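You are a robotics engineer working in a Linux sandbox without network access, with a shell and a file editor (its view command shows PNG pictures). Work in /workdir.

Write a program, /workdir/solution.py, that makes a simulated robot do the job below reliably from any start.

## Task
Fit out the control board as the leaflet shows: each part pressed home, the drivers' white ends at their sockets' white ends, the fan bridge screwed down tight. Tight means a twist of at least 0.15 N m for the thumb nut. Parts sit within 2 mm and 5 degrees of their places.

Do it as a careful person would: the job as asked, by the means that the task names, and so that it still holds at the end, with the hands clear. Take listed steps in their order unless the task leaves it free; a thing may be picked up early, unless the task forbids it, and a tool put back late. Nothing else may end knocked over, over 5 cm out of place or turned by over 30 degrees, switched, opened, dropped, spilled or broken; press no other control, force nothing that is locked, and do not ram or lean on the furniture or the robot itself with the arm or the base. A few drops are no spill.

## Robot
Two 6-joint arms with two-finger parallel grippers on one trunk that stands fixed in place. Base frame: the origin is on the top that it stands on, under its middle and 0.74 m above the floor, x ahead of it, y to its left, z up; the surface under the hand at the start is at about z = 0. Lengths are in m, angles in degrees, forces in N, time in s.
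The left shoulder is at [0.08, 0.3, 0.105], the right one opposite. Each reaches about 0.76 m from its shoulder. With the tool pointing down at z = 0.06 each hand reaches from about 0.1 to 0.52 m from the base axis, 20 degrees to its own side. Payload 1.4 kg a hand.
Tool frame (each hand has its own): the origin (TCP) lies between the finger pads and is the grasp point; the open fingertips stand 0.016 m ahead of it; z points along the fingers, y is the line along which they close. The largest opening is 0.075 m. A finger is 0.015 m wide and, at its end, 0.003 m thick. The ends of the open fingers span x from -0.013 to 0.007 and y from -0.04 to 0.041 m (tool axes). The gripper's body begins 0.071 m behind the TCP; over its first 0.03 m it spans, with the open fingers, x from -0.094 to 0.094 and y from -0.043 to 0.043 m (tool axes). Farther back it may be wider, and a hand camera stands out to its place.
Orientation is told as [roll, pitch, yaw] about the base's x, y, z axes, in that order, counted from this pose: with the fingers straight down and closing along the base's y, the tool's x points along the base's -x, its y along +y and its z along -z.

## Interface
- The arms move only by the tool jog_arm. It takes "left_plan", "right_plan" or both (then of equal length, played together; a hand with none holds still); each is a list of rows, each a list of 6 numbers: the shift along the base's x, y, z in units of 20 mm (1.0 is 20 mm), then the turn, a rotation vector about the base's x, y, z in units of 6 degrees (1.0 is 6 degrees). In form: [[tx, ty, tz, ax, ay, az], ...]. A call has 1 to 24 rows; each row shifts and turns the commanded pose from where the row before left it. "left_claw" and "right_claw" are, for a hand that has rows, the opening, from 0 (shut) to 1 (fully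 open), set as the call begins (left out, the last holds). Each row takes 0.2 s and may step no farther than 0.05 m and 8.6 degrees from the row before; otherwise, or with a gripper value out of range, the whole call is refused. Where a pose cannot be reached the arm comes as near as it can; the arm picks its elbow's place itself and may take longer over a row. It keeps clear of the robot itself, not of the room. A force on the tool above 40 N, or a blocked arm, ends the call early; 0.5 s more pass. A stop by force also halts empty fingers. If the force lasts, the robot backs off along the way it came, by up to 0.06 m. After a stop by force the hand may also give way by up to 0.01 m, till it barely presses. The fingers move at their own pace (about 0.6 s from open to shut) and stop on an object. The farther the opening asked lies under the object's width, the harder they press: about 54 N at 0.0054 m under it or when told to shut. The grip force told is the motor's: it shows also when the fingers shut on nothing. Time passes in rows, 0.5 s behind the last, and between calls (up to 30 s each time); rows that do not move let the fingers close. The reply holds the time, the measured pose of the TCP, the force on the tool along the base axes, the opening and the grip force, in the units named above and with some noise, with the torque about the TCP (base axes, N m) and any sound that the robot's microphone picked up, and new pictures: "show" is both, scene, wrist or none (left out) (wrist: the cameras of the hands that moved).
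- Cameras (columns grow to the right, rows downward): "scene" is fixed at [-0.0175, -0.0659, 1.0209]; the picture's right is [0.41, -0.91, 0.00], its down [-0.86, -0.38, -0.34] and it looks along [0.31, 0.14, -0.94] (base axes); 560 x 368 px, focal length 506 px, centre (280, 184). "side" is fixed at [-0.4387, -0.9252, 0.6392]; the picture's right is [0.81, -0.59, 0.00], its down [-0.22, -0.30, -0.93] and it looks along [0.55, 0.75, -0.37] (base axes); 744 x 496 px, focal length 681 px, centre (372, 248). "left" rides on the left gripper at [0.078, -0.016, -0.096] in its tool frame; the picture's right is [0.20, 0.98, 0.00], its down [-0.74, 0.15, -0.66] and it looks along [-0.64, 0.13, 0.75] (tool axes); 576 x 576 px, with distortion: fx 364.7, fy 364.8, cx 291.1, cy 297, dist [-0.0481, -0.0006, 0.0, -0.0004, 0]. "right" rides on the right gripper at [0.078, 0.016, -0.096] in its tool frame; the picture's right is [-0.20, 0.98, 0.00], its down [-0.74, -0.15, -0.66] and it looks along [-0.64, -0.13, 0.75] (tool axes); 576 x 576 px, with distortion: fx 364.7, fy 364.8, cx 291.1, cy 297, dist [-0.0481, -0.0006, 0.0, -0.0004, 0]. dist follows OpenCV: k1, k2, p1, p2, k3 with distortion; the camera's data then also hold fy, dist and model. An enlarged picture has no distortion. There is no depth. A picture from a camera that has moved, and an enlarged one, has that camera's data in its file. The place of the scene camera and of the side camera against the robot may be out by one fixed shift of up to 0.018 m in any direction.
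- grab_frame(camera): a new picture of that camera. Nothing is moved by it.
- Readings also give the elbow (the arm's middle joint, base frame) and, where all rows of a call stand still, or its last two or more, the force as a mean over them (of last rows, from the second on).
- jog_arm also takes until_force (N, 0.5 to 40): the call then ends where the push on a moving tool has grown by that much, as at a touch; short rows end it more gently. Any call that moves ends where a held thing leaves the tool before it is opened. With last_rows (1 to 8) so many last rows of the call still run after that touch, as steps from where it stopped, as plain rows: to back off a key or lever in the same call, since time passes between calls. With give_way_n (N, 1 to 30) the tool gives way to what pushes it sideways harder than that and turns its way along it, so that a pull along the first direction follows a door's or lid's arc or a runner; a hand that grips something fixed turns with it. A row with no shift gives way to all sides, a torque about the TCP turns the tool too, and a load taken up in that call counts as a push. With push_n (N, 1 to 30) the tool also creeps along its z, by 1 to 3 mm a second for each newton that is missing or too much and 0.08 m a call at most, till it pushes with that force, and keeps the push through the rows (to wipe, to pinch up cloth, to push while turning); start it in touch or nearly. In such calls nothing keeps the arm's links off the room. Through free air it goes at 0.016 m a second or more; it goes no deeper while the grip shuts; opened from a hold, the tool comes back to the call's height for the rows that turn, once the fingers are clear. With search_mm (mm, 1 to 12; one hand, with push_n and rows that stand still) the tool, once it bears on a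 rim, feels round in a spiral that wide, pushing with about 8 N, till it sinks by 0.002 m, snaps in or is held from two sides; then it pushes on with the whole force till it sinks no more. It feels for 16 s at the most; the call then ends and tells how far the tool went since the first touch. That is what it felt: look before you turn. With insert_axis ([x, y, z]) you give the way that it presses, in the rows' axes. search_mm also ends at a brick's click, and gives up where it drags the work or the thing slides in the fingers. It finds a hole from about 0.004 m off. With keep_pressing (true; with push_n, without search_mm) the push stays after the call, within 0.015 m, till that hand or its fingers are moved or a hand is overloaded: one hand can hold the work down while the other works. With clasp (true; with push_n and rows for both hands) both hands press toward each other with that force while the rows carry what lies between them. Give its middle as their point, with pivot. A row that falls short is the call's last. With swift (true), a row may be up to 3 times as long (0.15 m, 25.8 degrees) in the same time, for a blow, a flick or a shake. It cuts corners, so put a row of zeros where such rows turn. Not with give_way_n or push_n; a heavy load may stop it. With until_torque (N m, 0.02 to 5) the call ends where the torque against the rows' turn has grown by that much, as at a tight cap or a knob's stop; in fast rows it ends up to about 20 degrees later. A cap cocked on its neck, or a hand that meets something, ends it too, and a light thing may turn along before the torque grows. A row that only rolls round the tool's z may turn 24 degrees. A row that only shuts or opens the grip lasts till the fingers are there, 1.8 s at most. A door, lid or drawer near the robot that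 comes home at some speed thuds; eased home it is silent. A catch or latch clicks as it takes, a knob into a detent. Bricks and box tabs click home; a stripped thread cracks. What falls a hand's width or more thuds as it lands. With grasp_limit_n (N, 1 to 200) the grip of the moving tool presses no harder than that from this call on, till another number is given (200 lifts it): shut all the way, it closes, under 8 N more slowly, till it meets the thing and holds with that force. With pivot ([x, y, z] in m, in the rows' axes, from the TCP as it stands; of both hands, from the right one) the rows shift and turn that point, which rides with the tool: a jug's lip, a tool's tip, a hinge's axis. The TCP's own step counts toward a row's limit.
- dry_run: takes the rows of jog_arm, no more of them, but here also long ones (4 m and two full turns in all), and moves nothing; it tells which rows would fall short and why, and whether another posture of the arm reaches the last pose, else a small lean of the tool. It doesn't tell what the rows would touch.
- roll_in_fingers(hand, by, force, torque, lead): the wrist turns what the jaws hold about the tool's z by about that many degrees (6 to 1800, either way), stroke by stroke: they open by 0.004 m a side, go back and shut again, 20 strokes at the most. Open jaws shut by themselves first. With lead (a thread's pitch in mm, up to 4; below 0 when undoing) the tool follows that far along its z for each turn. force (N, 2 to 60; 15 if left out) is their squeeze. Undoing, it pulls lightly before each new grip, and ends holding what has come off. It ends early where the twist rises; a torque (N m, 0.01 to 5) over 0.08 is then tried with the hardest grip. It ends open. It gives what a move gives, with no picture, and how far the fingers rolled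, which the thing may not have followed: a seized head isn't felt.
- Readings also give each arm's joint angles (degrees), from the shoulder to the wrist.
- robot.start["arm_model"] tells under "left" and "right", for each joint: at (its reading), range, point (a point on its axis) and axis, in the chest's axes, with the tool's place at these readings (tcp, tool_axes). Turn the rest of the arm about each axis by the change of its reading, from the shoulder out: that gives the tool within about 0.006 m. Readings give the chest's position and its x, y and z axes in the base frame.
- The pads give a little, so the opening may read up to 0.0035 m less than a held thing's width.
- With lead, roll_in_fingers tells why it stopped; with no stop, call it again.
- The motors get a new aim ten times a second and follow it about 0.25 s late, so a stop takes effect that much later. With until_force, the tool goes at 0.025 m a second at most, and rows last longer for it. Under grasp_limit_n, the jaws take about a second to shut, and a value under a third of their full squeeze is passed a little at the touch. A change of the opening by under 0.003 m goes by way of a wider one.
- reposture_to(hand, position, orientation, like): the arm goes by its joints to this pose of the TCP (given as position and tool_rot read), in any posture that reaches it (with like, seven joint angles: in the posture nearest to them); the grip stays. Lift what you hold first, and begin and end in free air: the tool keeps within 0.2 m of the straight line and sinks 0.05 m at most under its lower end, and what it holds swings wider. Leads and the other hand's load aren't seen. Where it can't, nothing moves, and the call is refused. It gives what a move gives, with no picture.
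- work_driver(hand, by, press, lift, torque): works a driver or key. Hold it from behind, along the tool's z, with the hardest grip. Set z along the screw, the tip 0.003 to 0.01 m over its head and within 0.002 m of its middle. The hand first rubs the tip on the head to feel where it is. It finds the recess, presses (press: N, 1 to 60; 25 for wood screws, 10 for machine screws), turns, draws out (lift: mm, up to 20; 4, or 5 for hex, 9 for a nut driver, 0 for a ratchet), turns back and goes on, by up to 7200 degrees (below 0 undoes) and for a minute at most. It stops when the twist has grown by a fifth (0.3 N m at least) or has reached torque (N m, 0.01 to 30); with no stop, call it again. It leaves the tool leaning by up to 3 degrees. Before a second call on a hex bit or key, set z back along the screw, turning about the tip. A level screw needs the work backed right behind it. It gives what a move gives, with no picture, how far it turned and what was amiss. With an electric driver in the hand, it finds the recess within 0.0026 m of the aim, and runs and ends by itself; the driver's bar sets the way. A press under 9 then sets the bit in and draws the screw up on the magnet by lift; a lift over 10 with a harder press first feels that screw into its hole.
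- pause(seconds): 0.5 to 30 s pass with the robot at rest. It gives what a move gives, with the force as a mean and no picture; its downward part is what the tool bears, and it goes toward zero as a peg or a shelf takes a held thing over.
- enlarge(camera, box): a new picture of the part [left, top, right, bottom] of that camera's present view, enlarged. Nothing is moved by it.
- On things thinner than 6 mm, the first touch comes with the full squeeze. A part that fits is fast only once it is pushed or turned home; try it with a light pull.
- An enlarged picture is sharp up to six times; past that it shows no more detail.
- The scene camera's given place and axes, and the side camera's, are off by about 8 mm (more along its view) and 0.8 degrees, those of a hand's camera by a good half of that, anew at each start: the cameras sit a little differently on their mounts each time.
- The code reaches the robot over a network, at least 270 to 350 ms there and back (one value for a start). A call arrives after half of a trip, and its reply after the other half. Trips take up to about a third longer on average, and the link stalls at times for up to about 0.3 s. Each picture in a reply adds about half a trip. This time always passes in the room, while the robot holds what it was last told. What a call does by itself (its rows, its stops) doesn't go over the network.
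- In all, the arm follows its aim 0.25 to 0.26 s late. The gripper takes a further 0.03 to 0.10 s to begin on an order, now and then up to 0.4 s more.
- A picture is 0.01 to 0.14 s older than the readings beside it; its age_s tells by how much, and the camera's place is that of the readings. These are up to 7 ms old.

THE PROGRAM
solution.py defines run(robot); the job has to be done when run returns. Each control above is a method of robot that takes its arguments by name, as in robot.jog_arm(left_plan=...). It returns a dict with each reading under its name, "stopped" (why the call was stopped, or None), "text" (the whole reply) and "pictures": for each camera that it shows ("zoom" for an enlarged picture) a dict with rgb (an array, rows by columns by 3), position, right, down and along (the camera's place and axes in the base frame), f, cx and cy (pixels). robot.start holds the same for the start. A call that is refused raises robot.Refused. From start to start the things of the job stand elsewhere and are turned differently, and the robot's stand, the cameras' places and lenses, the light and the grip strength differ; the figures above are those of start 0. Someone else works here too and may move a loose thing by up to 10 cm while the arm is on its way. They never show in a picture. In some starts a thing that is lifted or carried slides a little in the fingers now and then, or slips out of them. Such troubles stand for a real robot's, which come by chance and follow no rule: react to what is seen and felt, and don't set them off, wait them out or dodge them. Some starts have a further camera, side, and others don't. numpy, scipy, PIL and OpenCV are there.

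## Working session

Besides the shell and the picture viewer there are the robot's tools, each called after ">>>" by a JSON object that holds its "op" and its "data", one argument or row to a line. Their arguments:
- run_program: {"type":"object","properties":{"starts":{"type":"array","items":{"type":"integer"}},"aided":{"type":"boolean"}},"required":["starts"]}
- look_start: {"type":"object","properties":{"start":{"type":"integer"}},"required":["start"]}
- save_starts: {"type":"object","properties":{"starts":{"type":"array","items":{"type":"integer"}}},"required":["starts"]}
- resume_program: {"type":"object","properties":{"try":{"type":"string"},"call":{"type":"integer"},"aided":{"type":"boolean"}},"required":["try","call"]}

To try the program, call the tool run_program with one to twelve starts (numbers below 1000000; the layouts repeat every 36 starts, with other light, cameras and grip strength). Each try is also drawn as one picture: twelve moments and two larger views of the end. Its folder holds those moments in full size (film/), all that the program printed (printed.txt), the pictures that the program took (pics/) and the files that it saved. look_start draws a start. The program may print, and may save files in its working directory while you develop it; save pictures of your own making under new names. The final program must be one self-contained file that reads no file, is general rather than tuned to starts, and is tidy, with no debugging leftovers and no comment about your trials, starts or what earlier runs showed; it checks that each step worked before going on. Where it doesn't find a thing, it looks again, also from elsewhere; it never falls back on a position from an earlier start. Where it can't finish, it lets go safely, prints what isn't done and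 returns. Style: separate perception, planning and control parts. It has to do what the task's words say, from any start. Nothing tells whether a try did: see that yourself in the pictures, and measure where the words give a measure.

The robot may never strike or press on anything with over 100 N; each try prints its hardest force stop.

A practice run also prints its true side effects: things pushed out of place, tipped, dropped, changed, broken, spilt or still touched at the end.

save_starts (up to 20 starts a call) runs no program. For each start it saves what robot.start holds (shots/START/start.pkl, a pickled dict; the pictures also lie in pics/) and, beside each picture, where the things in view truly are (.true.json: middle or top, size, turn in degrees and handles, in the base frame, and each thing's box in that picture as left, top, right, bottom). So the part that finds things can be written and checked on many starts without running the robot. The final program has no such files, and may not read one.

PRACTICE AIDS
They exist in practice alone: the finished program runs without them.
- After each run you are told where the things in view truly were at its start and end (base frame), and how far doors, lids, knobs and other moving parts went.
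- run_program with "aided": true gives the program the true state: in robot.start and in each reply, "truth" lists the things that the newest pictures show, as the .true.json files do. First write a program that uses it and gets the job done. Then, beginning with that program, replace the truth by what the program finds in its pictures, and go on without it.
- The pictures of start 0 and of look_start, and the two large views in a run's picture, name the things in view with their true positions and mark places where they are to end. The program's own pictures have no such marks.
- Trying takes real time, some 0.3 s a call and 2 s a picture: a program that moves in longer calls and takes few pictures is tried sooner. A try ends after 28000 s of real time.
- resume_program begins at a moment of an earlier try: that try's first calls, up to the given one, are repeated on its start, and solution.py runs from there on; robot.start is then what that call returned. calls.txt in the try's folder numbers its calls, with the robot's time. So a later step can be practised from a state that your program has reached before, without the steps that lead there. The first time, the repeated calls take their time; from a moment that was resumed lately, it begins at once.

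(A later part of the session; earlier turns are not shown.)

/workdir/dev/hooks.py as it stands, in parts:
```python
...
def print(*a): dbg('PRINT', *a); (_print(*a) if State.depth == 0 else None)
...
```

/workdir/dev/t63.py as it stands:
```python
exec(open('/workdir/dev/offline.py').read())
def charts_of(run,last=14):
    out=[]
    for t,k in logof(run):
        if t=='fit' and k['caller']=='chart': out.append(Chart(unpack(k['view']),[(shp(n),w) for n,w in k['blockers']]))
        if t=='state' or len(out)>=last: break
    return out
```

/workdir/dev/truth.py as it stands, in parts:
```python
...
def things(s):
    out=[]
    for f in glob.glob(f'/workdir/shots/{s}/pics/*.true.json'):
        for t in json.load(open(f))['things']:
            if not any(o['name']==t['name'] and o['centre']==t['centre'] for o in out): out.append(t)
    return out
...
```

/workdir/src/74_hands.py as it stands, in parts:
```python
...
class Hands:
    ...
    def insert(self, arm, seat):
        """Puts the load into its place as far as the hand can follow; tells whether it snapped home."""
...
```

```bash
cd /workdir; cat src/10_geometry.py | sed -n 1,70p; cat src/15_kinematics.py; cat dev/offline.py dev/why.py dev/e9.py dev/truth.py
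```

```text
# ======================================================================================
# Geometry
# ======================================================================================

EX, EY, EZ = np.eye(3)


def unit(v):
    return v / (np.linalg.norm(v, axis=-1, keepdims=True) + 1e-12)


def rot(vector):
    """Rotation matrix of a rotation vector in degrees."""
    return cv2.Rodrigues(np.radians(np.asarray(vector, float)))[0]


def rotvec(matrix):
    return Rotation.from_matrix(matrix[:3, :3]).as_rotvec(degrees=True)


def angle_between(a, b):
    return float(np.degrees(np.arccos(np.clip(unit(a) @ unit(b), -1, 1))))


def rot_between(a, b):
    """The smallest rotation that takes direction a to direction b."""
    axis = np.cross(a, b)
    if np.linalg.norm(axis) < 1e-9:
        axis = np.cross(a, EY if abs(a[1]) < 0.9 else EX)
    return rot(unit(axis) * angle_between(a, b))


def pose(position=(0, 0, 0), rotation=None):
    out = np.eye(4)
    out[:3, 3] = position
    if rotation is not None:
        out[:3, :3] = rotation
    return out


def inv(T):
    return pose(-T[:3, :3].T @ T[:3, 3], T[:3, :3].T)


def apply(T, points):
    return np.asarray(points, float) @ T[:3, :3].T + T[:3, 3]


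def shifted(T, offset):
    return pose(T[:3, 3] + offset, T[:3, :3])


def nudged(T, step):
    """T shifted by step[:3] and turned about its own origin by step[3:]."""
    return pose(T[:3, 3] + step[:3], rot(step[3:]) @ T[:3, :3])


def difference(A, B):
    """The step with which nudged(B, step) is A."""
    return np.r_[A[:3, 3] - B[:3, 3], rotvec(A[:3, :3] @ B[:3, :3].T)]


def pose_gap(A, B):
    """Distance and angle between two poses."""
    step = difference(A, B)
    return float(np.linalg.norm(step[:3])), float(np.linalg.norm(step[3:]))




class Kinematics:
    """The six joints of one arm in closed form."""

    def __init__(self, model, chest):
        moving = [i for i, (lo, hi) in enumerate(model["range"]) if hi - lo > 5]
        self.at, self.range = np.array(model["at"])[moving], np.array(model["range"])[moving]
        self.points = (np.array(model["point"])[moving] + chest) * 1000
        self.axes = unit(np.array(model["axis"], float)[moving])
        self.tool = pose((np.array(model["tcp"]) + chest) * 1000, Rotation.from_matrix(np.array(model["tool_axes"]).T).as_matrix())
        P, A = self.points, self.axes
        wrist = P[4] + A[4] * ((P[5] - P[4]) @ A[4])
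        self.wrist = apply(inv(self.tool), wrist)
        self.base = np.array([P[0, 0], P[0, 1], P[1, 2]])
        self.shoulder = np.linalg.norm((P[1] - P[0])[:2])
        self.upper, self.fore, self.hand = (np.linalg.norm(v) for v in (P[2] - P[1], P[3] - P[2], wrist - P[3]))
        raw = self._angles(self.tool)
        side = np.array([-np.sin(raw[0]), np.cos(raw[0]), 0])
        self.sign = np.sign([A[0, 2], *(A[1:4] @ side), A[4] @ np.cross(side, EZ), A[5] @ self.tool[:3, 2]])
        self.zero = self.at - self.sign * np.degrees(raw)

    def _angles(self, tools):
        R = tools[..., :3, :3]
        wrist = tools[..., :3, 3] + R @ self.wrist - self.base
        heading = np.arctan2(wrist[..., 1], wrist[..., 0])
        out = np.stack([np.cos(heading), np.sin(heading), 0 * heading], -1)
        along = R[..., 2]
        lean = np.arcsin(np.clip(along[..., 1] * out[..., 0] - along[..., 0] * out[..., 1], -1, 1))
        dip = np.arctan2(-along[..., 2], np.sum(along * out, -1))
        dip = np.where(dip < -np.pi / 2, dip + 2 * np.pi, dip)
        r = np.sum(wrist * out, -1) - self.shoulder - self.hand * np.cos(dip)
        h = wrist[..., 2] + self.hand * np.sin(dip)
        fold = (r * r + h * h - self.upper ** 2 - self.fore ** 2) / (2 * self.upper * self.fore)
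        elbow = np.arccos(np.where(np.abs(fold) <= 1, fold, np.nan))
        shoulder = -np.arctan2(h, r) - np.arctan2(self.fore * np.sin(elbow), self.upper + self.fore * fold)
        up = out * np.sin(dip)[..., None] + EZ * np.cos(dip)[..., None]
        roll = np.arctan2(np.sum(up * R[..., 1], -1), -np.sum(up * R[..., 0], -1))
        return np.stack([heading, shoulder, elbow, dip - shoulder - elbow, lean, roll], -1)

    def joints(self, tools):
        """Joint angles for one tool pose or a stack of them; nan where out of reach."""
        return self.zero + self.sign * np.degrees(self._angles(tools))

    def margin(self, q):
        """Degrees that the joints keep from their limits (negative: out of reach)."""
        return np.nan_to_num(np.minimum(q - self.range[:, 0], self.range[:, 1] - q).min(-1), nan=-99.0)

    def chain(self, q):
        """A point on each joint's axis, each axis, and the tool pose."""
        T, points, axes = np.eye(4), [], []
        for point, axis, angle in zip(self.points, self.axes, q - self.at):
            points.append(apply(T, point))
            axes.append(T[:3, :3] @ axis)
            turn = rot(axis * angle)
            T = T @ pose(point - turn @ point, turn)
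        return np.array(points), np.array(axes), T @ self.tool

    def forward(self, q):
        return self.chain(q)[2]

    def jacobian(self, q, point):
        """Shift of a point that rides with the tool, and the tool's turn, per degree of each joint."""
        points, axes, _ = self.chain(q)
        return np.r_[np.radians(np.cross(axes, point - points)).T, axes.T]

    def limbs(self, tools):
        """Shoulder, elbow, forearm's end, wrist and wrist motor for a stack of tool poses."""
        heading, shoulder, elbow, bend = np.moveaxis(self._angles(tools)[..., :4, None], -2, 0)
        out = np.cos(heading) * EX + np.sin(heading) * EY
        dips = [shoulder, shoulder + elbow, shoulder + elbow + bend, shoulder + elbow + bend - np.pi / 2]
        links = [length * (out * np.cos(dip) - EZ * np.sin(dip))
                 for length, dip in zip((self.upper, self.fore, self.hand, 45.0), dips)]
        return np.cumsum(np.stack([self.base + self.shoulder * out] + links, -2), axis=-2)
exec(open('/workdir/dev/env.py').read())
KINDS_ALL=[*SMALL_KINDS,BRIDGE]; SHAPES={k.name:k.shape for k in KINDS_ALL}|{'board':BOARD,'pad':PAD,'stand':STAND}
_h=open('/workdir/dev/hooks.py').read()
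exec(_h[_h.index('def restore('):_h.index('_advance =')]); exec(_h[_h.index('def show('):_h.index('def trace(')])
def shp(n): return SHAPES[n] if n in SHAPES else gripper_shape(n)
def job_of(run,which=-1,n=None):
    s=int(run.split('start')[1].split('_')[0]); import os
    f=f'/workdir/shots/{s}/start.pkl'
    st=pickle.load(open(f if os.path.exists(f) else f'/workdir/shots/{s%36}/start.pkl','rb'))
    job=Job(NS(start=st)); states=[k for t,k in logof(run) if t=='state']
    restore(job,states[which] if n is None else [k for k in states if k['n']<=n][-1]); return job
exec(open('/workdir/dev/offline.py').read())
def why(job,part,spare=11):
    g=grasps_of(part.kind)
    for arm in job.trunk.arms:
        boxes=job.trunk.boxes(arm,[part]); r=arm.reach
        for k,src in enumerate(like_poses(part.kind,part.pose)):
            tools=src@g.poses; fl=np.isfinite(floor_costs(g,src)); q=r.model.rough_joints(tools); m=r.kinematics.margin(q)
            ok=fl&(m>2.5)
            print(arm.side,k,'grasps',len(tools),'floor ok',fl.sum(),'joints ok',ok.sum(),'best margin %.1f'%m[fl].max(), np.round(q[fl][m[fl].argmax()]))
            for w in np.unique(g.widths[ok]):
                rows=np.flatnonzero(ok&(g.widths==w)); gaps=r.gaps(tools[rows],r.hand(w+spare,w),boxes,6)
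                b=gaps.min(1).argmax(); names=[str(np.round(x[0][:3,3]))+str(np.round(x[1])) for x in boxes]+['terrain','own','table']
                print('   w',w,'n',len(rows),'free',(gaps.min(1)>0.2).sum(),'best',[(names[j],round(gaps[b,j],1)) for j in np.flatnonzero(gaps[b]<6)],np.round(q[rows[b]]))
                print('      blockers',[(names[j],int((gaps[:,j]<=0.2).sum())) for j in np.flatnonzero((gaps<=0.2).any(0))])
import pickle
def run(robot):
    job = Job(robot); arm = job.trunk.arms[1]; rng = np.random.default_rng(1); out = []
    now = arm.told_tool(robot.start); hand = arm.reach.hand(30); foot = job.trunk.body[5:7]
    while len(out) < 420:
        r, a = rng.uniform(55, 115), np.radians(rng.uniform(-40, 60))
        p = (60 + r * np.cos(a), -300 + r * np.sin(a), rng.uniform(14, 26))
        tool = pose(p, rot(EZ * rng.uniform(-180, 180)) @ rot(EY * rng.uniform(-55, 55)) @ DOWN)
        q = arm.kinematics.joints(tool)
        if arm.kinematics.margin(q) < 2.5: continue
        gaps = arm.reach.gaps(tool[None], hand, foot, 60)[0]
        if gaps[-1] < 0 or not -32 < min(gaps[0], gaps[-2]) < 8: continue
        rows = [(difference(tool, now) / arm.ROW).tolist()]
        try: text = robot.dry_run(right_plan=rows)['text']
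        except robot.Refused as e: text = 'REFUSED ' + str(e)
        out.append((tool, q, gaps, text))
        if len(out) < 12: print(np.round(q), np.round(gaps), text[:400])
    pickle.dump(out, open('probe.pkl', 'wb'))
import json,glob,numpy as np
def things(s):
    out=[]
    for f in glob.glob(f'/workdir/shots/{s}/pics/*.true.json'):
        for t in json.load(open(f))['things']:
            if not any(o['name']==t['name'] and o['centre']==t['centre'] for o in out): out.append(t)
    return out
if __name__=='__main__':
    import collections
    allt=collections.defaultdict(list)
    for s in range(36):
        T=things(s)
        c=collections.Counter(t['name'] for t in T)
        print(s, sum(c[k] for k in ['stepper driver','terminal plug','blade fuse','plug-in relay','thumb nut','fan bridge']), [(t['name'][:9],t['centre'],t['yaw'],t['tilt'],t['foot_top_z']) for t in T if t['name'] in ('stepper driver','terminal plug','plug-in relay','thumb nut','fan bridge','blade fuse') and (t['tilt'] not in ((0,) if t['name']!='blade fuse' else (87,)) or t['foot_top_z'][0]>0.001 and t['name']!='stepper driver')])
        for t in T: allt[t['name']].append(t['centre']+[t['yaw'],t['tilt']])
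    for k,v in allt.items():
        v=np.array(v); print(k,len(v),v.min(0),v.max(0))
    im=np.full((800,1400,3),255,np.uint8)
    import cv2
    col={'stepper driver':(255,0,0),'terminal plug':(0,160,0),'blade fuse':(0,0,255),'plug-in relay':(0,200,255),'thumb nut':(100,100,100),'fan bridge':(0,100,255),'parts stand':(0,0,0),'antistatic pad':(255,0,255)}
    P=lambda x,y:(int(700-y*1300),int(780-x*1300))
    for k in col:
        for v in allt[k]:
            cv2.circle(im,P(*v[:2]),5,col[k],-1)
            if k=='fan bridge':
                d=np.array([np.cos(np.radians(v[3])),np.sin(np.radians(v[3]))])*0.086
                cv2.line(im,P(*(np.array(v[:2])+d)),P(*(np.array(v[:2])-d)),col[k],1)
    for x in np.arange(0,0.61,0.1): cv2.line(im,P(x,-.5),P(x,.5),(200,200,200)); cv2.putText(im,f'{x:.1f}',P(x,.52),0,.5,(0,0,0))
    for y in np.arange(-.5,0.51,0.1): cv2.line(im,P(0,y),P(.6,y),(200,200,200)); cv2.putText(im,f'{y:.1f}',P(0,y),0,.5,(0,0,0))
    cv2.circle(im,P(.06,.3),20,(0,0,0));cv2.circle(im,P(.06,-.3),20,(0,0,0))
    cv2.imwrite('/workdir/tmp/a.png',im)
```

```bash
cd /workdir; cat dev/hooks.py dev/cap.py dev/e8.py; cat dev/t60.py; sed -n 1,60p src/40_calibration.py; cat src/00_head.py
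```

```text
# ---- development hooks ----
import pickle, time, sys, traceback, functools, collections
np.set_printoptions(precision=2, suppress=True, linewidth=200)
_logf = open('log.pkl', 'wb')
def log(tag, **k):
    pickle.dump((tag, k), _logf); _logf.flush()
def pack(view):
    return dict(png=cv2.imencode('.jpg', np.uint8(np.clip(view.rgb, 0, 255)), [cv2.IMWRITE_JPEG_QUALITY, 96, cv2.IMWRITE_JPEG_SAMPLING_FACTOR, cv2.IMWRITE_JPEG_SAMPLING_FACTOR_444])[1], f=view.f, cx=view.centre[0] + .5, cy=view.centre[1] + .5, camera=view.camera.copy())
G = collections.namedtuple('G', '')  # placeholder
class TimeUp(Exception): pass
class State: cap = 3000; over = 0; spy = None; job = None; depth = 0; shots = 0
class Spy:
    def __init__(s, robot):
        s.r = robot; s.start = robot.start; s.Refused = robot.Refused; s.n = 0; s.t0 = time.time(); s.clock = 0; s.last = robot.start; State.spy = s
    def __getattr__(s, name):
        if name.startswith('__'): raise AttributeError(name)
        def call(**k):
            s.n += 1
            if s.clock > State.cap:
                State.over += 1
                if State.over == 1 or State.over > 40: raise TimeUp()
            r = getattr(s.r, name)(**k); s.clock = r.get('clock') or s.clock
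            if 'left_position' in r: s.last = r
            extra = [l for l in r.get('text', '').split('\n') if l and not l.startswith(('left_', 'right_', 'chest', 'clock', 'left joints', 'right joints', 'stops so far')) and 'times; it has' not in l]
            if extra: dbg('[%s]' % name, ' | '.join(extra)[:500])
            log('call', n=s.n, name=name, args=k, reply={a: b for a, b in r.items() if a not in ('pictures', 'text')})
            return r
        return call
_out = open('debug.txt', 'w', buffering=1)
_print = print
def dbg(*a): _print('%4d %4.0f' % (State.spy.n, State.spy.clock) if State.spy else '', ' ' * State.depth, *a, file=_out)
def print(*a): dbg('PRINT', *a); (_print(*a) if State.depth == 0 else None)
KINDS_ALL = [*SMALL_KINDS, BRIDGE]
NAMES = {id(k.shape): k.name for k in KINDS_ALL}; NAMES[id(BOARD)] = 'board'; NAMES[id(PAD)] = 'pad'; NAMES[id(STAND)] = 'stand'
for _g in range(-2, 80): NAMES[id(gripper_shape(_g))] = _g
SHAPES = {k.name: k.shape for k in KINDS_ALL} | {'board': BOARD, 'pad': PAD, 'stand': STAND}
def pb(blockers): return [(NAMES[id(s)], w) for s, w in blockers if id(s) in NAMES]
def show(v):
    if isinstance(v, Part): return '%s@%s up%s' % (v.kind.name, np.round(v.middle), np.round(v.pose[2, :3], 1))
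    if isinstance(v, Arm): return v.side
    if isinstance(v, Kind): return v.name
    if isinstance(v, Move):
        lean = lambda T: round(float(np.degrees(np.arccos(np.clip(-(T @ v.grasp)[2, 2], -1, 1))) * np.sign((T @ v.grasp)[2, 0] + 1e-9)))
        return 'Move(%.1f %s w%.0f+%.0f lean %d>%d %s up%s org%s)' % (v.cost, 'LR'[v.arm], v.width, v.spare, lean(v.source), lean(v.target), 'final' if v.final else np.round(v.target[:2, 3]), np.round(v.target[2, :3]), np.round(inv(v.grasp)[:3, 3], 1))
    if isinstance(v, np.ndarray): return str(np.round(v[:3, 3], 1)) if v.shape == (4, 4) else str(np.round(v, 2)) if v.size < 8 else ''
    if isinstance(v, (tuple, list)): return '(' + ' '.join(show(x) for x in v[:3]) + ')'
    if isinstance(v, (float, np.floating)): return '%.2f' % v
    return str(v) if isinstance(v, (str, int, bool, np.bool_, type(None))) else ''
def trace(cls, name, after=None, enter=False):
    f = getattr(cls, name)
    @functools.wraps(f)
    def g(self, *a, **k):
        head = name + ' ' + ' '.join(show(x) for x in a)
        if enter: dbg('>', head)
        State.depth += 1; t = time.process_time()
        try: r = f(self, *a, **k)
        except Setback as e:
            State.depth -= 1
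            if not getattr(e, 'told', 0): e.told = 1; dbg('SETBACK in', head, ':', e)
            raise
        State.depth -= 1; t = time.process_time() - t
        extra = after(self, r, *a, **k) if after else ''
        if extra is not None and not (enter and r is None and not extra): dbg(name if enter else head, '->', show(r), extra, '(cpu %.0f)' % t if t > 4 and not enter else '')
        return r
    setattr(cls, name, g)
def keep(tag, view, shape, where, blockers, **k):
    State.shots += 1
    log('fit', n=State.shots, call=State.spy.n, caller=tag, view=pack(view), pose=where, blockers=pb(blockers), shape=NAMES.get(id(shape)), **k); return '#%d' % State.shots
_track, _identify, _fit_shape, _Chart = track, identify, fit_shape, Chart
def track(view, kind, expected, prior, blockers, *a):
    fit = _track(view, kind, expected, prior, blockers, *a); c = sys._getframe(1).f_code.co_name
    if c == 'fit_in_views' and sys._getframe(2).f_code.co_name != 'inspect': return fit
    dbg(c, keep(c, view, kind.shape, fit.pose, blockers, start=expected, prior=prior), np.round(difference(fit.pose, expected), 1), 'sup %.2f' % fit.support); return fit
def identify(views, kinds, centre, *a, **kw):
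    r = _identify(views, kinds, centre, *a, **kw)
    if r:
        p = r[0].part; dbg('identify', keep('identify', views[-1][0], p.kind.shape, p.pose, views[-1][1], centre=centre, kinds=[k.name for k in kinds], nviews=len(views)), show(p), 'ev %.0f lead %.0f sup %.2f low %.1f' % (r[0].evidence, lead_of(r), r[0].support, p.corners[:, 2].min()))
    return r
def fit_shape(view, shape, start, prior, reach=1.5, blockers=(), **k):
    fit = _fit_shape(view, shape, start, prior, reach, blockers, **k); f = sys._getframe(1); c = f.f_code.co_name
    if c == 'register':
        p = f.f_locals['point']; dbg(NAMES[id(shape)], keep(c, view, shape, fit.pose, blockers, start=start), np.round(apply(fit.pose @ inv(start), p) - p, 1), 'sup %.2f n %d' % (fit.support, fit.points))
    return fit
_find_in_seat = find_in_seat
def find_in_seat(view, kind, seat, blockers):
    fit = _find_in_seat(view, kind, seat, blockers); dbg('seat', keep('seat', view, kind.shape, fit.pose, blockers, start=seat), 'sup %.2f' % fit.support); return fit
class Chart(_Chart):
    def __init__(s, view, blockers):
        _Chart.__init__(s, view, blockers); dbg('chart', keep('chart', view, PAD, np.eye(4), blockers), np.round(view.camera[:3, 3]))
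def _force(arm): return 'F%s gap %.1f' % (np.array(State.spy.last[arm.side + '_contact_force']), arm.gap)
def _rel(arm): return ('part-seat %s ' % np.round(offset_from(arm.load.kind, arm.carried, State.seatpose), 1) if arm.load and getattr(State, 'seatpose', None) is not None and np.linalg.norm(arm.carried[:3, 3] - State.seatpose[:3, 3]) < 25 else 'z %.1f ' % arm.tool[2, 3]) + _force(arm)
def snapshot(job):
    b = job.bench; t = b.terrain
    return dict(n=State.spy.n, fixtures={NAMES[id(s)]: w for s, w in b.fixtures.items()}, parts=[(p.kind.name, p.pose, p.covariance, p.home) for p in b.parts], terrain=np.packbits([t.free, t.shown, t.paper]),
                arms=[dict(errors=a.model.errors, command=a.command, q=a.q, aim=a.aim, play=a.play, lead=a.lead, in_step=a.in_step, gap=a.gap) for a in job.trunk.arms], undone=list(job.undone))
def restore(job, d):
    b = job.bench; K = {k.name: k for k in KINDS_ALL}
    b.fixtures = {SHAPES[n]: w for n, w in d['fixtures'].items()}; b.parts = [Part(K[n], w, c, h) for n, w, c, h in d['parts']]
    b.terrain.free, b.terrain.shown, b.terrain.paper = np.unpackbits(d['terrain'])[:3 * NOWHERE.size].reshape(3, *NOWHERE.shape) > 0; b.terrain.update()
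    for a, s in zip(job.trunk.arms, d['arms']):
        a.model.adopt(s["errors"]); a.command = s.get("command", a.kinematics.forward(s["aim"])); a.q, a.aim, a.play, a.lead, a.in_step, a.gap = (s[k] for k in ('q', 'aim', 'play', 'lead', 'in_step', 'gap'))
    job.undone = list(d['undone'])
_advance = Job.advance
def advance(self, part, seat):
    State.seatpose = seat; log('state', **snapshot(self)); return _advance(self, part, seat)
Job.advance = advance
def _surveyed(self, r, *a):
    if State.job: log('state', **snapshot(State.job))
    return 'missing %s fixtures %s' % ([k.name for k in KINDS_ALL if self.bench.missing(k)], [NAMES[id(s)] for s in self.bench.fixtures])
trace(Eyes, 'calibrate'); trace(Eyes, 'survey', _surveyed, True); trace(Eyes, 'check_seat')
trace(Trunk, 'move', lambda *a, **k: None); trace(Arm, 'jog', lambda *a, **k: None)
trace(Arm, 'lower', lambda s, r, *a: _rel(s)); trace(Arm, 'push', lambda s, r, *a: _rel(s))
trace(Hands, 'pick', lambda s, r, *a: _force(r), True); trace(Hands, 'reach_round', lambda s, r, p, m: 'err %s' % np.round(difference(r.tool, p.pose @ m.grasp), 1))
trace(Hands, 'set_down', None, True); trace(Hands, 'insert', None, True); trace(Hands, 'line_up', lambda s, r, arm, seat: _rel(arm) + ' q3 %.0f' % arm.q[2]); trace(Hands, 'press', None, True); trace(Hands, 'recover', None, True)
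trace(Hands, 'screw_down', None, True); trace(Job, 'plan'); trace(Job, 'make_room', None, True); trace(Job, 'advance', None, True); trace(Job, 'fit', None, True)
_init = Job.__init__
def __init__(self, robot): _init(self, robot); State.job = self
Job.__init__ = __init__
_follow = Arm.follow
def follow(self, way, *a, **k):
    _follow(self, way, *a, **k); callers = [sys._getframe(i).f_code.co_name for i in (1, 2)]
    if 'work_loose' in callers: dbg('loose', np.round(self.carried[:3, 3], 1), np.round(difference(self.carried, self.load.pose), 1), 'lag %.0f' % self.lag, _force(self), State.spy.last[self.side + '_torque'])
    if 'stroke' in callers and 'bearing' in k: State.twists.append('%.2f/%.1f' % (self.torque[2], (self.aim - self.q)[5]))
Arm.follow = follow
_stroke = Hands.stroke
def stroke(self, arm, *a):
    State.twists = []
    try: return _stroke(self, arm, *a)
    finally: dbg('twists', ' '.join(State.twists))
Hands.stroke = stroke
def start_number(): return int(os.getcwd().split('start')[-1].split('_')[0])
_run = run
def run(robot):
    try: _run(Spy(robot))
    except TimeUp: dbg('TIME UP')
    except Exception: dbg(traceback.format_exc()); raise
    finally: dbg('END wall %.0f cpu %.0f' % (time.time() - State.spy.t0, time.process_time()))
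State.cap = 3800
# partial jobs and dropped parts
ONLY = {18: ['driver FEED'], 32: ['driver FEED'], 24: ['driver FEED'], 4: ['fan bridge', 'left nut', 'right nut'], 12: ['driver X', '15 A fuse', 'relay', 'BED plug']}
DROPS = {4: {'thumb nut': [0.5, 0.3]}, 12: {'blue driver': [0.5], 'blue fuse': [0.5], 'relay': [0.4], 'plug': [0.7]}}
State.cap = {4: 1400, 12: 1300}.get(start_number(), 800 if start_number() < 36 else 3800)
_carry_out = Job.carry_out
def carry_out(self):
    if start_number() not in ONLY: return _carry_out(self)
    self.eyes.calibrate(); self.eyes.survey()
    for step in STEPS:
        for name, kind, place in step:
            if name in ONLY[start_number()] and self.fit(name, kind, self.bench.board @ pose(place)): self.undone.remove(name)
Job.carry_out = carry_out
_follow2 = Arm.follow
def follow(self, way, *a, **k):
    drops = DROPS.get(start_number(), {}).get(self.load.kind.name) if self.load else None
    if drops and sys._getframe(1).f_code.co_name == 'move' and len(way) > 4 and self.gap > 2:
        cut = max(int(len(way) * drops.pop(0)), 2)
        _follow2(self, way[:cut], *a, **k); dbg('DROP', show(self.load), np.round(self.carried[:3, 3]))
        self.grip(self.gap + 10); self.grip(0.0)
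        raise Setback('dropped')
    return _follow2(self, way, *a, **k)
_follow2_code = None
Arm.follow = follow
exec(open('/workdir/dev/why.py').read())
job=job_of('021_start77',n=622)
print(job.trunk.arms[0].kinematics.range.T, job.trunk.arms[1].kinematics.base, [getattr(job.trunk.arms[1].kinematics,a) for a in ('shoulder','upper','fore','hand','wrist')])
part=job.bench.loose(PLUG)[0]; print(show(part), heading_of(part.pose)); why(job,part)
job=job_of('021_start104',n=302)
part=job.bench.loose(BLUE_FUSE)[0]; print(show(part),part.pose); why(job,part)


# ======================================================================================
# Perception: where the board, the hands and their cameras truly are
# ======================================================================================

class ArmModel:
    """The true pose of a tool and its camera, given the joint readings.

    The errors are, in groups of six: the joints' zeros, their gains, their play, their sag,
    the pose of the arm's foot, and the pose of the camera on the hand.
    """
    USUAL = np.r_[np.zeros(12), -0.15, np.full(5, -0.04), np.zeros(18)]
    SPREAD = np.r_[1.2, 2, 2, 4, 2.5, 3.5, np.full(6, 0.35), np.full(6, 0.03), np.full(6, 0.4),
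                   6, 6, 5, 0.6, 0.6, 0.05, 4, 4, 8, 0.5, 0.5, 0.5]

    def __init__(self, kinematics, told_mount):
        self.kinematics, self.told_mount = kinematics, told_mount
        self.adopt(self.USUAL.copy())

    def adopt(self, errors):
        self.errors = errors
        foot = pose(self.kinematics.base)
        self.foot = nudged(foot, errors[24:30]) @ inv(foot)
        self.mount = self.told_mount @ pose(errors[30:33], rot(errors[33:]))

    def terms(self, q, play):
        """What each joint's zero, gain, play and sag are multiplied by."""
        weight = apply(self.kinematics.forward(q), (-35, 0, -85))
        levers = np.degrees(self.kinematics.jacobian(q, weight)[2]) / 200
        return np.array([np.ones(6), (q - (0, 20, 90, 40, 90, 0)) / 100, play, levers])

    def bent(self, q, terms):
        return q + np.sum(self.errors[:24].reshape(4, 6) * terms, axis=0)

    def tool(self, q, play=np.zeros(6)):
        return self.foot @ self.kinematics.forward(self.bent(q, self.terms(q, play)))

    def rough_joints(self, tools):
        """Readings for a stack of true tool poses, to within a degree."""
        return self.kinematics.joints(inv(self.foot) @ tools) - self.errors[:6]

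    def joints(self, tool, play=np.zeros(6)):
        q = self.rough_joints(tool)
        return q if np.isnan(q).any() else 2 * q + self.errors[:6] - self.bent(q, self.terms(q, play))

    def sensitivity(self, q, terms, point):
        """The camera's pose, and how a point that rides with it moves with each error."""
        bent = self.bent(q, terms)
        camera = self.foot @ self.kinematics.forward(bent) @ self.mount
        joints = self.kinematics.jacobian(bent, apply(inv(self.foot), point))
        columns = [joints * row for row in terms]
        return camera, np.hstack(columns + [rigid_jacobian(pose(self.kinematics.base), point), rigid_jacobian(camera, point)])


def rigid_jacobian(frame, point):
    """Shift of a point and turn, per mm along and per degree about the axes of a frame that carries it."""
    axes = frame[:3, :3]
    return np.block([[axes, np.radians(np.cross(axes.T, point - frame[:3, 3])).T], [np.zeros((3, 3)), axes]])

"""Fits out the control board: drivers, fuses, relay, plugs, fan bridge and thumb nuts.

Sections: geometry, models of the things, perception, planning, control, the job.
Lengths are in mm and angles in degrees; a pose is a 4 x 4 matrix.
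"""
import itertools
import os
from contextlib import suppress
from copy import copy
from dataclasses import dataclass, replace
from functools import lru_cache

os.environ.setdefault("OPENBLAS_NUM_THREADS", "1")

import cv2
import numpy as np
from numpy.lib.stride_tricks import sliding_window_view
from scipy.spatial.transform import Rotation

cv2.setNumThreads(1)
```

```bash
cd /workdir; cat dev/env.py; cat dev/sub.py; ls shots | wc -l; python3 - <<'E'
import sys; sys.path.insert(0,'dev')
from truth import things
for t in things(5): print({k:v for k,v in t.items() if k not in('box',)})
E
cat dev/t69.py; ls runs
```

```text
import sys,pickle,time,glob
sys.path.insert(0,'/workdir/dev')
for f in sorted(glob.glob('/workdir/src/*.py')): exec(compile(open(f).read(),f,'exec'))
from util import pics
from types import SimpleNamespace as NS
np.set_printoptions(precision=2,suppress=True,linewidth=170)
def unpack(p):
    return View(dict(rgb=cv2.imdecode(p['png'],1),f=p['f'],cx=p['cx'],cy=p['cy']),p['camera'])
def logof(run):
    f=open(f'/workdir/runs/{run}/log.pkl','rb'); out=[]
    try:
        while True: out.append(pickle.load(f))
    except (EOFError,pickle.UnpicklingError): pass
    return out[0] if len(out)==1 and isinstance(out[0],list) else out
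def bgr(view): return np.clip(view.rgb[...,::-1],0,255).astype(np.uint8).copy()
def draw(view,shape,T,im=None,col=(0,255,255),blockers=()):
    im=bgr(view) if im is None else im
    o=Outline(view,shape,T,3,blockers)
    for p in o.pixels: im[int(round(p[1])),int(round(p[0]))]=col
    return im
def tile(ims,c,out,sc=1):
    h=max(i.shape[0] for i in ims); w=max(i.shape[1] for i in ims); r=(len(ims)+c-1)//c
    m=np.zeros((r*h,c*w,3),np.uint8)
    for k,i in enumerate(ims): m[k//c*h:k//c*h+i.shape[0],k%c*w:k%c*w+i.shape[1]]=i
    cv2.imwrite(out,cv2.resize(m,None,fx=sc,fy=sc,interpolation=cv2.INTER_AREA))
import json
def picfile(f):
    p=json.load(open(f[:-4]+'.json')); p['rgb']=cv2.imread(f)[...,::-1].copy()
    for k in('position','right','down','along'): p[k]=np.array(p[k])
    return p
def scatter(series,xr,yr,size=(300,230),xstep=1,ystep=0.5,title=''):
    im=np.full((size[1],size[0],3),255,np.uint8)
    X=lambda x:int((x-xr[0])/(xr[1]-xr[0])*(size[0]-1)); Y=lambda y:int((yr[1]-y)/(yr[1]-yr[0])*(size[1]-1))
    for x in np.arange(np.ceil(xr[0]/xstep)*xstep,xr[1],xstep): cv2.line(im,(X(x),0),(X(x),size[1]),(210,210,210) if abs(x)>1e-9 else (90,90,90))
    for y in np.arange(np.ceil(yr[0]/ystep)*ystep,yr[1],ystep): cv2.line(im,(0,Y(y)),(size[0],Y(y)),(210,210,210) if abs(y)>1e-9 else (90,90,90))
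    for pts,col in series:
        for x,y in pts:
            if np.isfinite(x+y): cv2.circle(im,(X(x),Y(y)),2,col,-1)
    cv2.putText(im,title,(3,12),0,0.45,(0,0,0)); cv2.rectangle(im,(0,0),(size[0]-1,size[1]-1),(0,0,0))
    return im
def sub(f,a,b,n=1):
    p='/workdir/src/'+f; s=open(p).read(); assert s.count(a)>=1,(f,a); assert n==0 or s.count(a)==n,(f,a,s.count(a)); open(p,'w').write(s.replace(a,b))
36
{'name': 'fan bridge', 'centre': [0.555, 0.233, 0.008], 'size': [0.172, 0.044, 0.015], 'yaw': -173.0, 'tilt': 0, 'foot_top_z': [0.0, 0.015]}
{'name': 'stepper driver', 'centre': [0.348, 0.198, 0.012], 'size': [0.015, 0.02, 0.023], 'yaw': 162.0, 'tilt': 0, 'foot_top_z': [0.0, 0.023]}
{'name': 'stepper driver', 'centre': [0.218, 0.098, 0.012], 'size': [0.015, 0.02, 0.023], 'yaw': 9.0, 'tilt': 180, 'foot_top_z': [0.0, 0.023]}
{'name': 'stepper driver', 'centre': [0.301, 0.276, 0.008], 'size': [0.015, 0.02, 0.023], 'yaw': -134.0, 'tilt': 93, 'foot_top_z': [-0.001, 0.016]}
{'name': 'stepper driver', 'centre': [0.331, 0.131, 0.012], 'size': [0.015, 0.02, 0.023], 'yaw': 13.0, 'tilt': 0, 'foot_top_z': [0.0, 0.023]}
{'name': 'terminal plug', 'centre': [0.13, -0.317, 0.012], 'size': [0.017, 0.012, 0.023], 'yaw': 84.0, 'tilt': 0, 'foot_top_z': [0.0, 0.023]}
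{'name': 'terminal plug', 'centre': [0.392, -0.335, 0.012], 'size': [0.017, 0.012, 0.023], 'yaw': 12.0, 'tilt': 0, 'foot_top_z': [0.0, 0.023]}
{'name': 'blade fuse', 'centre': [0.414, -0.161, 0.002], 'size': [0.019, 0.005, 0.019], 'yaw': -78.0, 'tilt': 87, 'foot_top_z': [-0.001, 0.005]}
{'name': 'blade fuse', 'centre': [0.246, 0.075, 0.002], 'size': [0.019, 0.005, 0.019], 'yaw': 51.0, 'tilt': 87, 'foot_top_z': [-0.001, 0.005]}
{'name': 'plug-in relay', 'centre': [0.442, -0.049, 0.017], 'size': [0.023, 0.015, 0.034], 'yaw': 116.0, 'tilt': 0, 'foot_top_z': [0.0, 0.034]}
{'name': 'thumb nut', 'centre': [0.186, 0.06, 0.011], 'size': [0.023, 0.023, 0.022], 'yaw': 34.0, 'tilt': 0, 'foot_top_z': [0.0, 0.022]}
{'name': 'thumb nut', 'centre': [0.207, -0.096, 0.011], 'size': [0.023, 0.023, 0.022], 'yaw': -27.0, 'tilt': 0, 'foot_top_z': [0.0, 0.022]}
{'name': 'parts stand', 'centre': [0.29, -0.23, 0.008], 'size': [0.14, 0.096, 0.016], 'yaw': -90.0, 'tilt': 0, 'foot_top_z': [0.0, 0.016]}
{'name': 'magnifying glass', 'centre': [0.57, 0.33, 0.009], 'size': [0.19, 0.083, 0.018], 'yaw': 176.0, 'tilt': 0, 'foot_top_z': [0.0, 0.018], 'handles': [[0.618, 0.327, 0.009]]}
{'name': 'turntable platter', 'centre': [0.408, 0.465, 0.018], 'size': [0.134, 0.134, 0.036], 'yaw': 20.0, 'tilt': 0, 'foot_top_z': [0.0, 0.036]}
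{'name': 'planet gear', 'centre': [0.258, 0.401, 0.007], 'size': [0.042, 0.042, 0.014], 'yaw': -24.0, 'tilt': 0, 'foot_top_z': [0.0, 0.014]}
exec(open('/workdir/dev/t63.py').read())
use=['021_start93', '021_start83', '021_start77', '021_start104', '020_start4', '020_start32', '020_start24', '020_start18', '020_start12', '019_start68', '019_start54', '019_start39', '018_start2', '018_start1', '015_start3', '015_start21']
ims=[]; store={}
for r in use:
    job=job_of(r,0); t=Terrain(); charts=charts_of(r,14)
    for shape,mat in ((PAD,'pink'),(STAND,'metal')):
        if (fit:=find_flat(charts,shape,mat)): job.bench.fixtures[shape]=fit.pose
    t.take(charts,job.bench.outlines())
    im=np.full(NOWHERE.shape+(3,),255,np.uint8); im[~t.shown]=(220,220,220); im[t.to_clutter<0]=(120,160,255); im[t.to_tall<0]=(60,60,200); im[(t.to_clutter<0)&~t.shown&(t.to_tall>=0)]=(200,150,120); im[(t.to_tall<0)&~t.shown]=(120,40,120)
    for c in job.bench.outlines(): im[hull_of(c)&~grown(hull_of(c),-3)]=(0,120,0)
    for x in range(100,700,100): im[x//2,::6]=0
    im=im[::-1,::-1].copy(); cv2.putText(im,r,(200,340),0,0.7,(0,0,0),2); ims.append(im); store[r]=(t.free,t.shown,t.paper,job.bench.board)
tile(ims,4,'tmp/a.png',0.62); pickle.dump(store,open('tmp/terrains.pkl','wb'))
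003_start0
004_start0
005_start0
005_start10
005_start3
005_start5
005_start7
006_start0
007_start1
007_start19
008_start1
009_start0
009_start1
009_start2
009_start3
010_start0
010_start4
011_start0
011_start3
011_start5
011_start7
012_start0
012_start1
012_start2
012_start7
013_start21
013_start27
013_start28
013_start3
014_start0
014_start1
014_start2
014_start4
015_start1
015_start2
015_start21
015_start3
016_start1
017_start1
018_start1
018_start18
018_start2
018_start24
019_start39
019_start4
019_start54
019_start68
020_start12
020_start18
020_start24
020_start32
020_start4
021_start104
021_start77
021_start83
021_start93
022_start5
```

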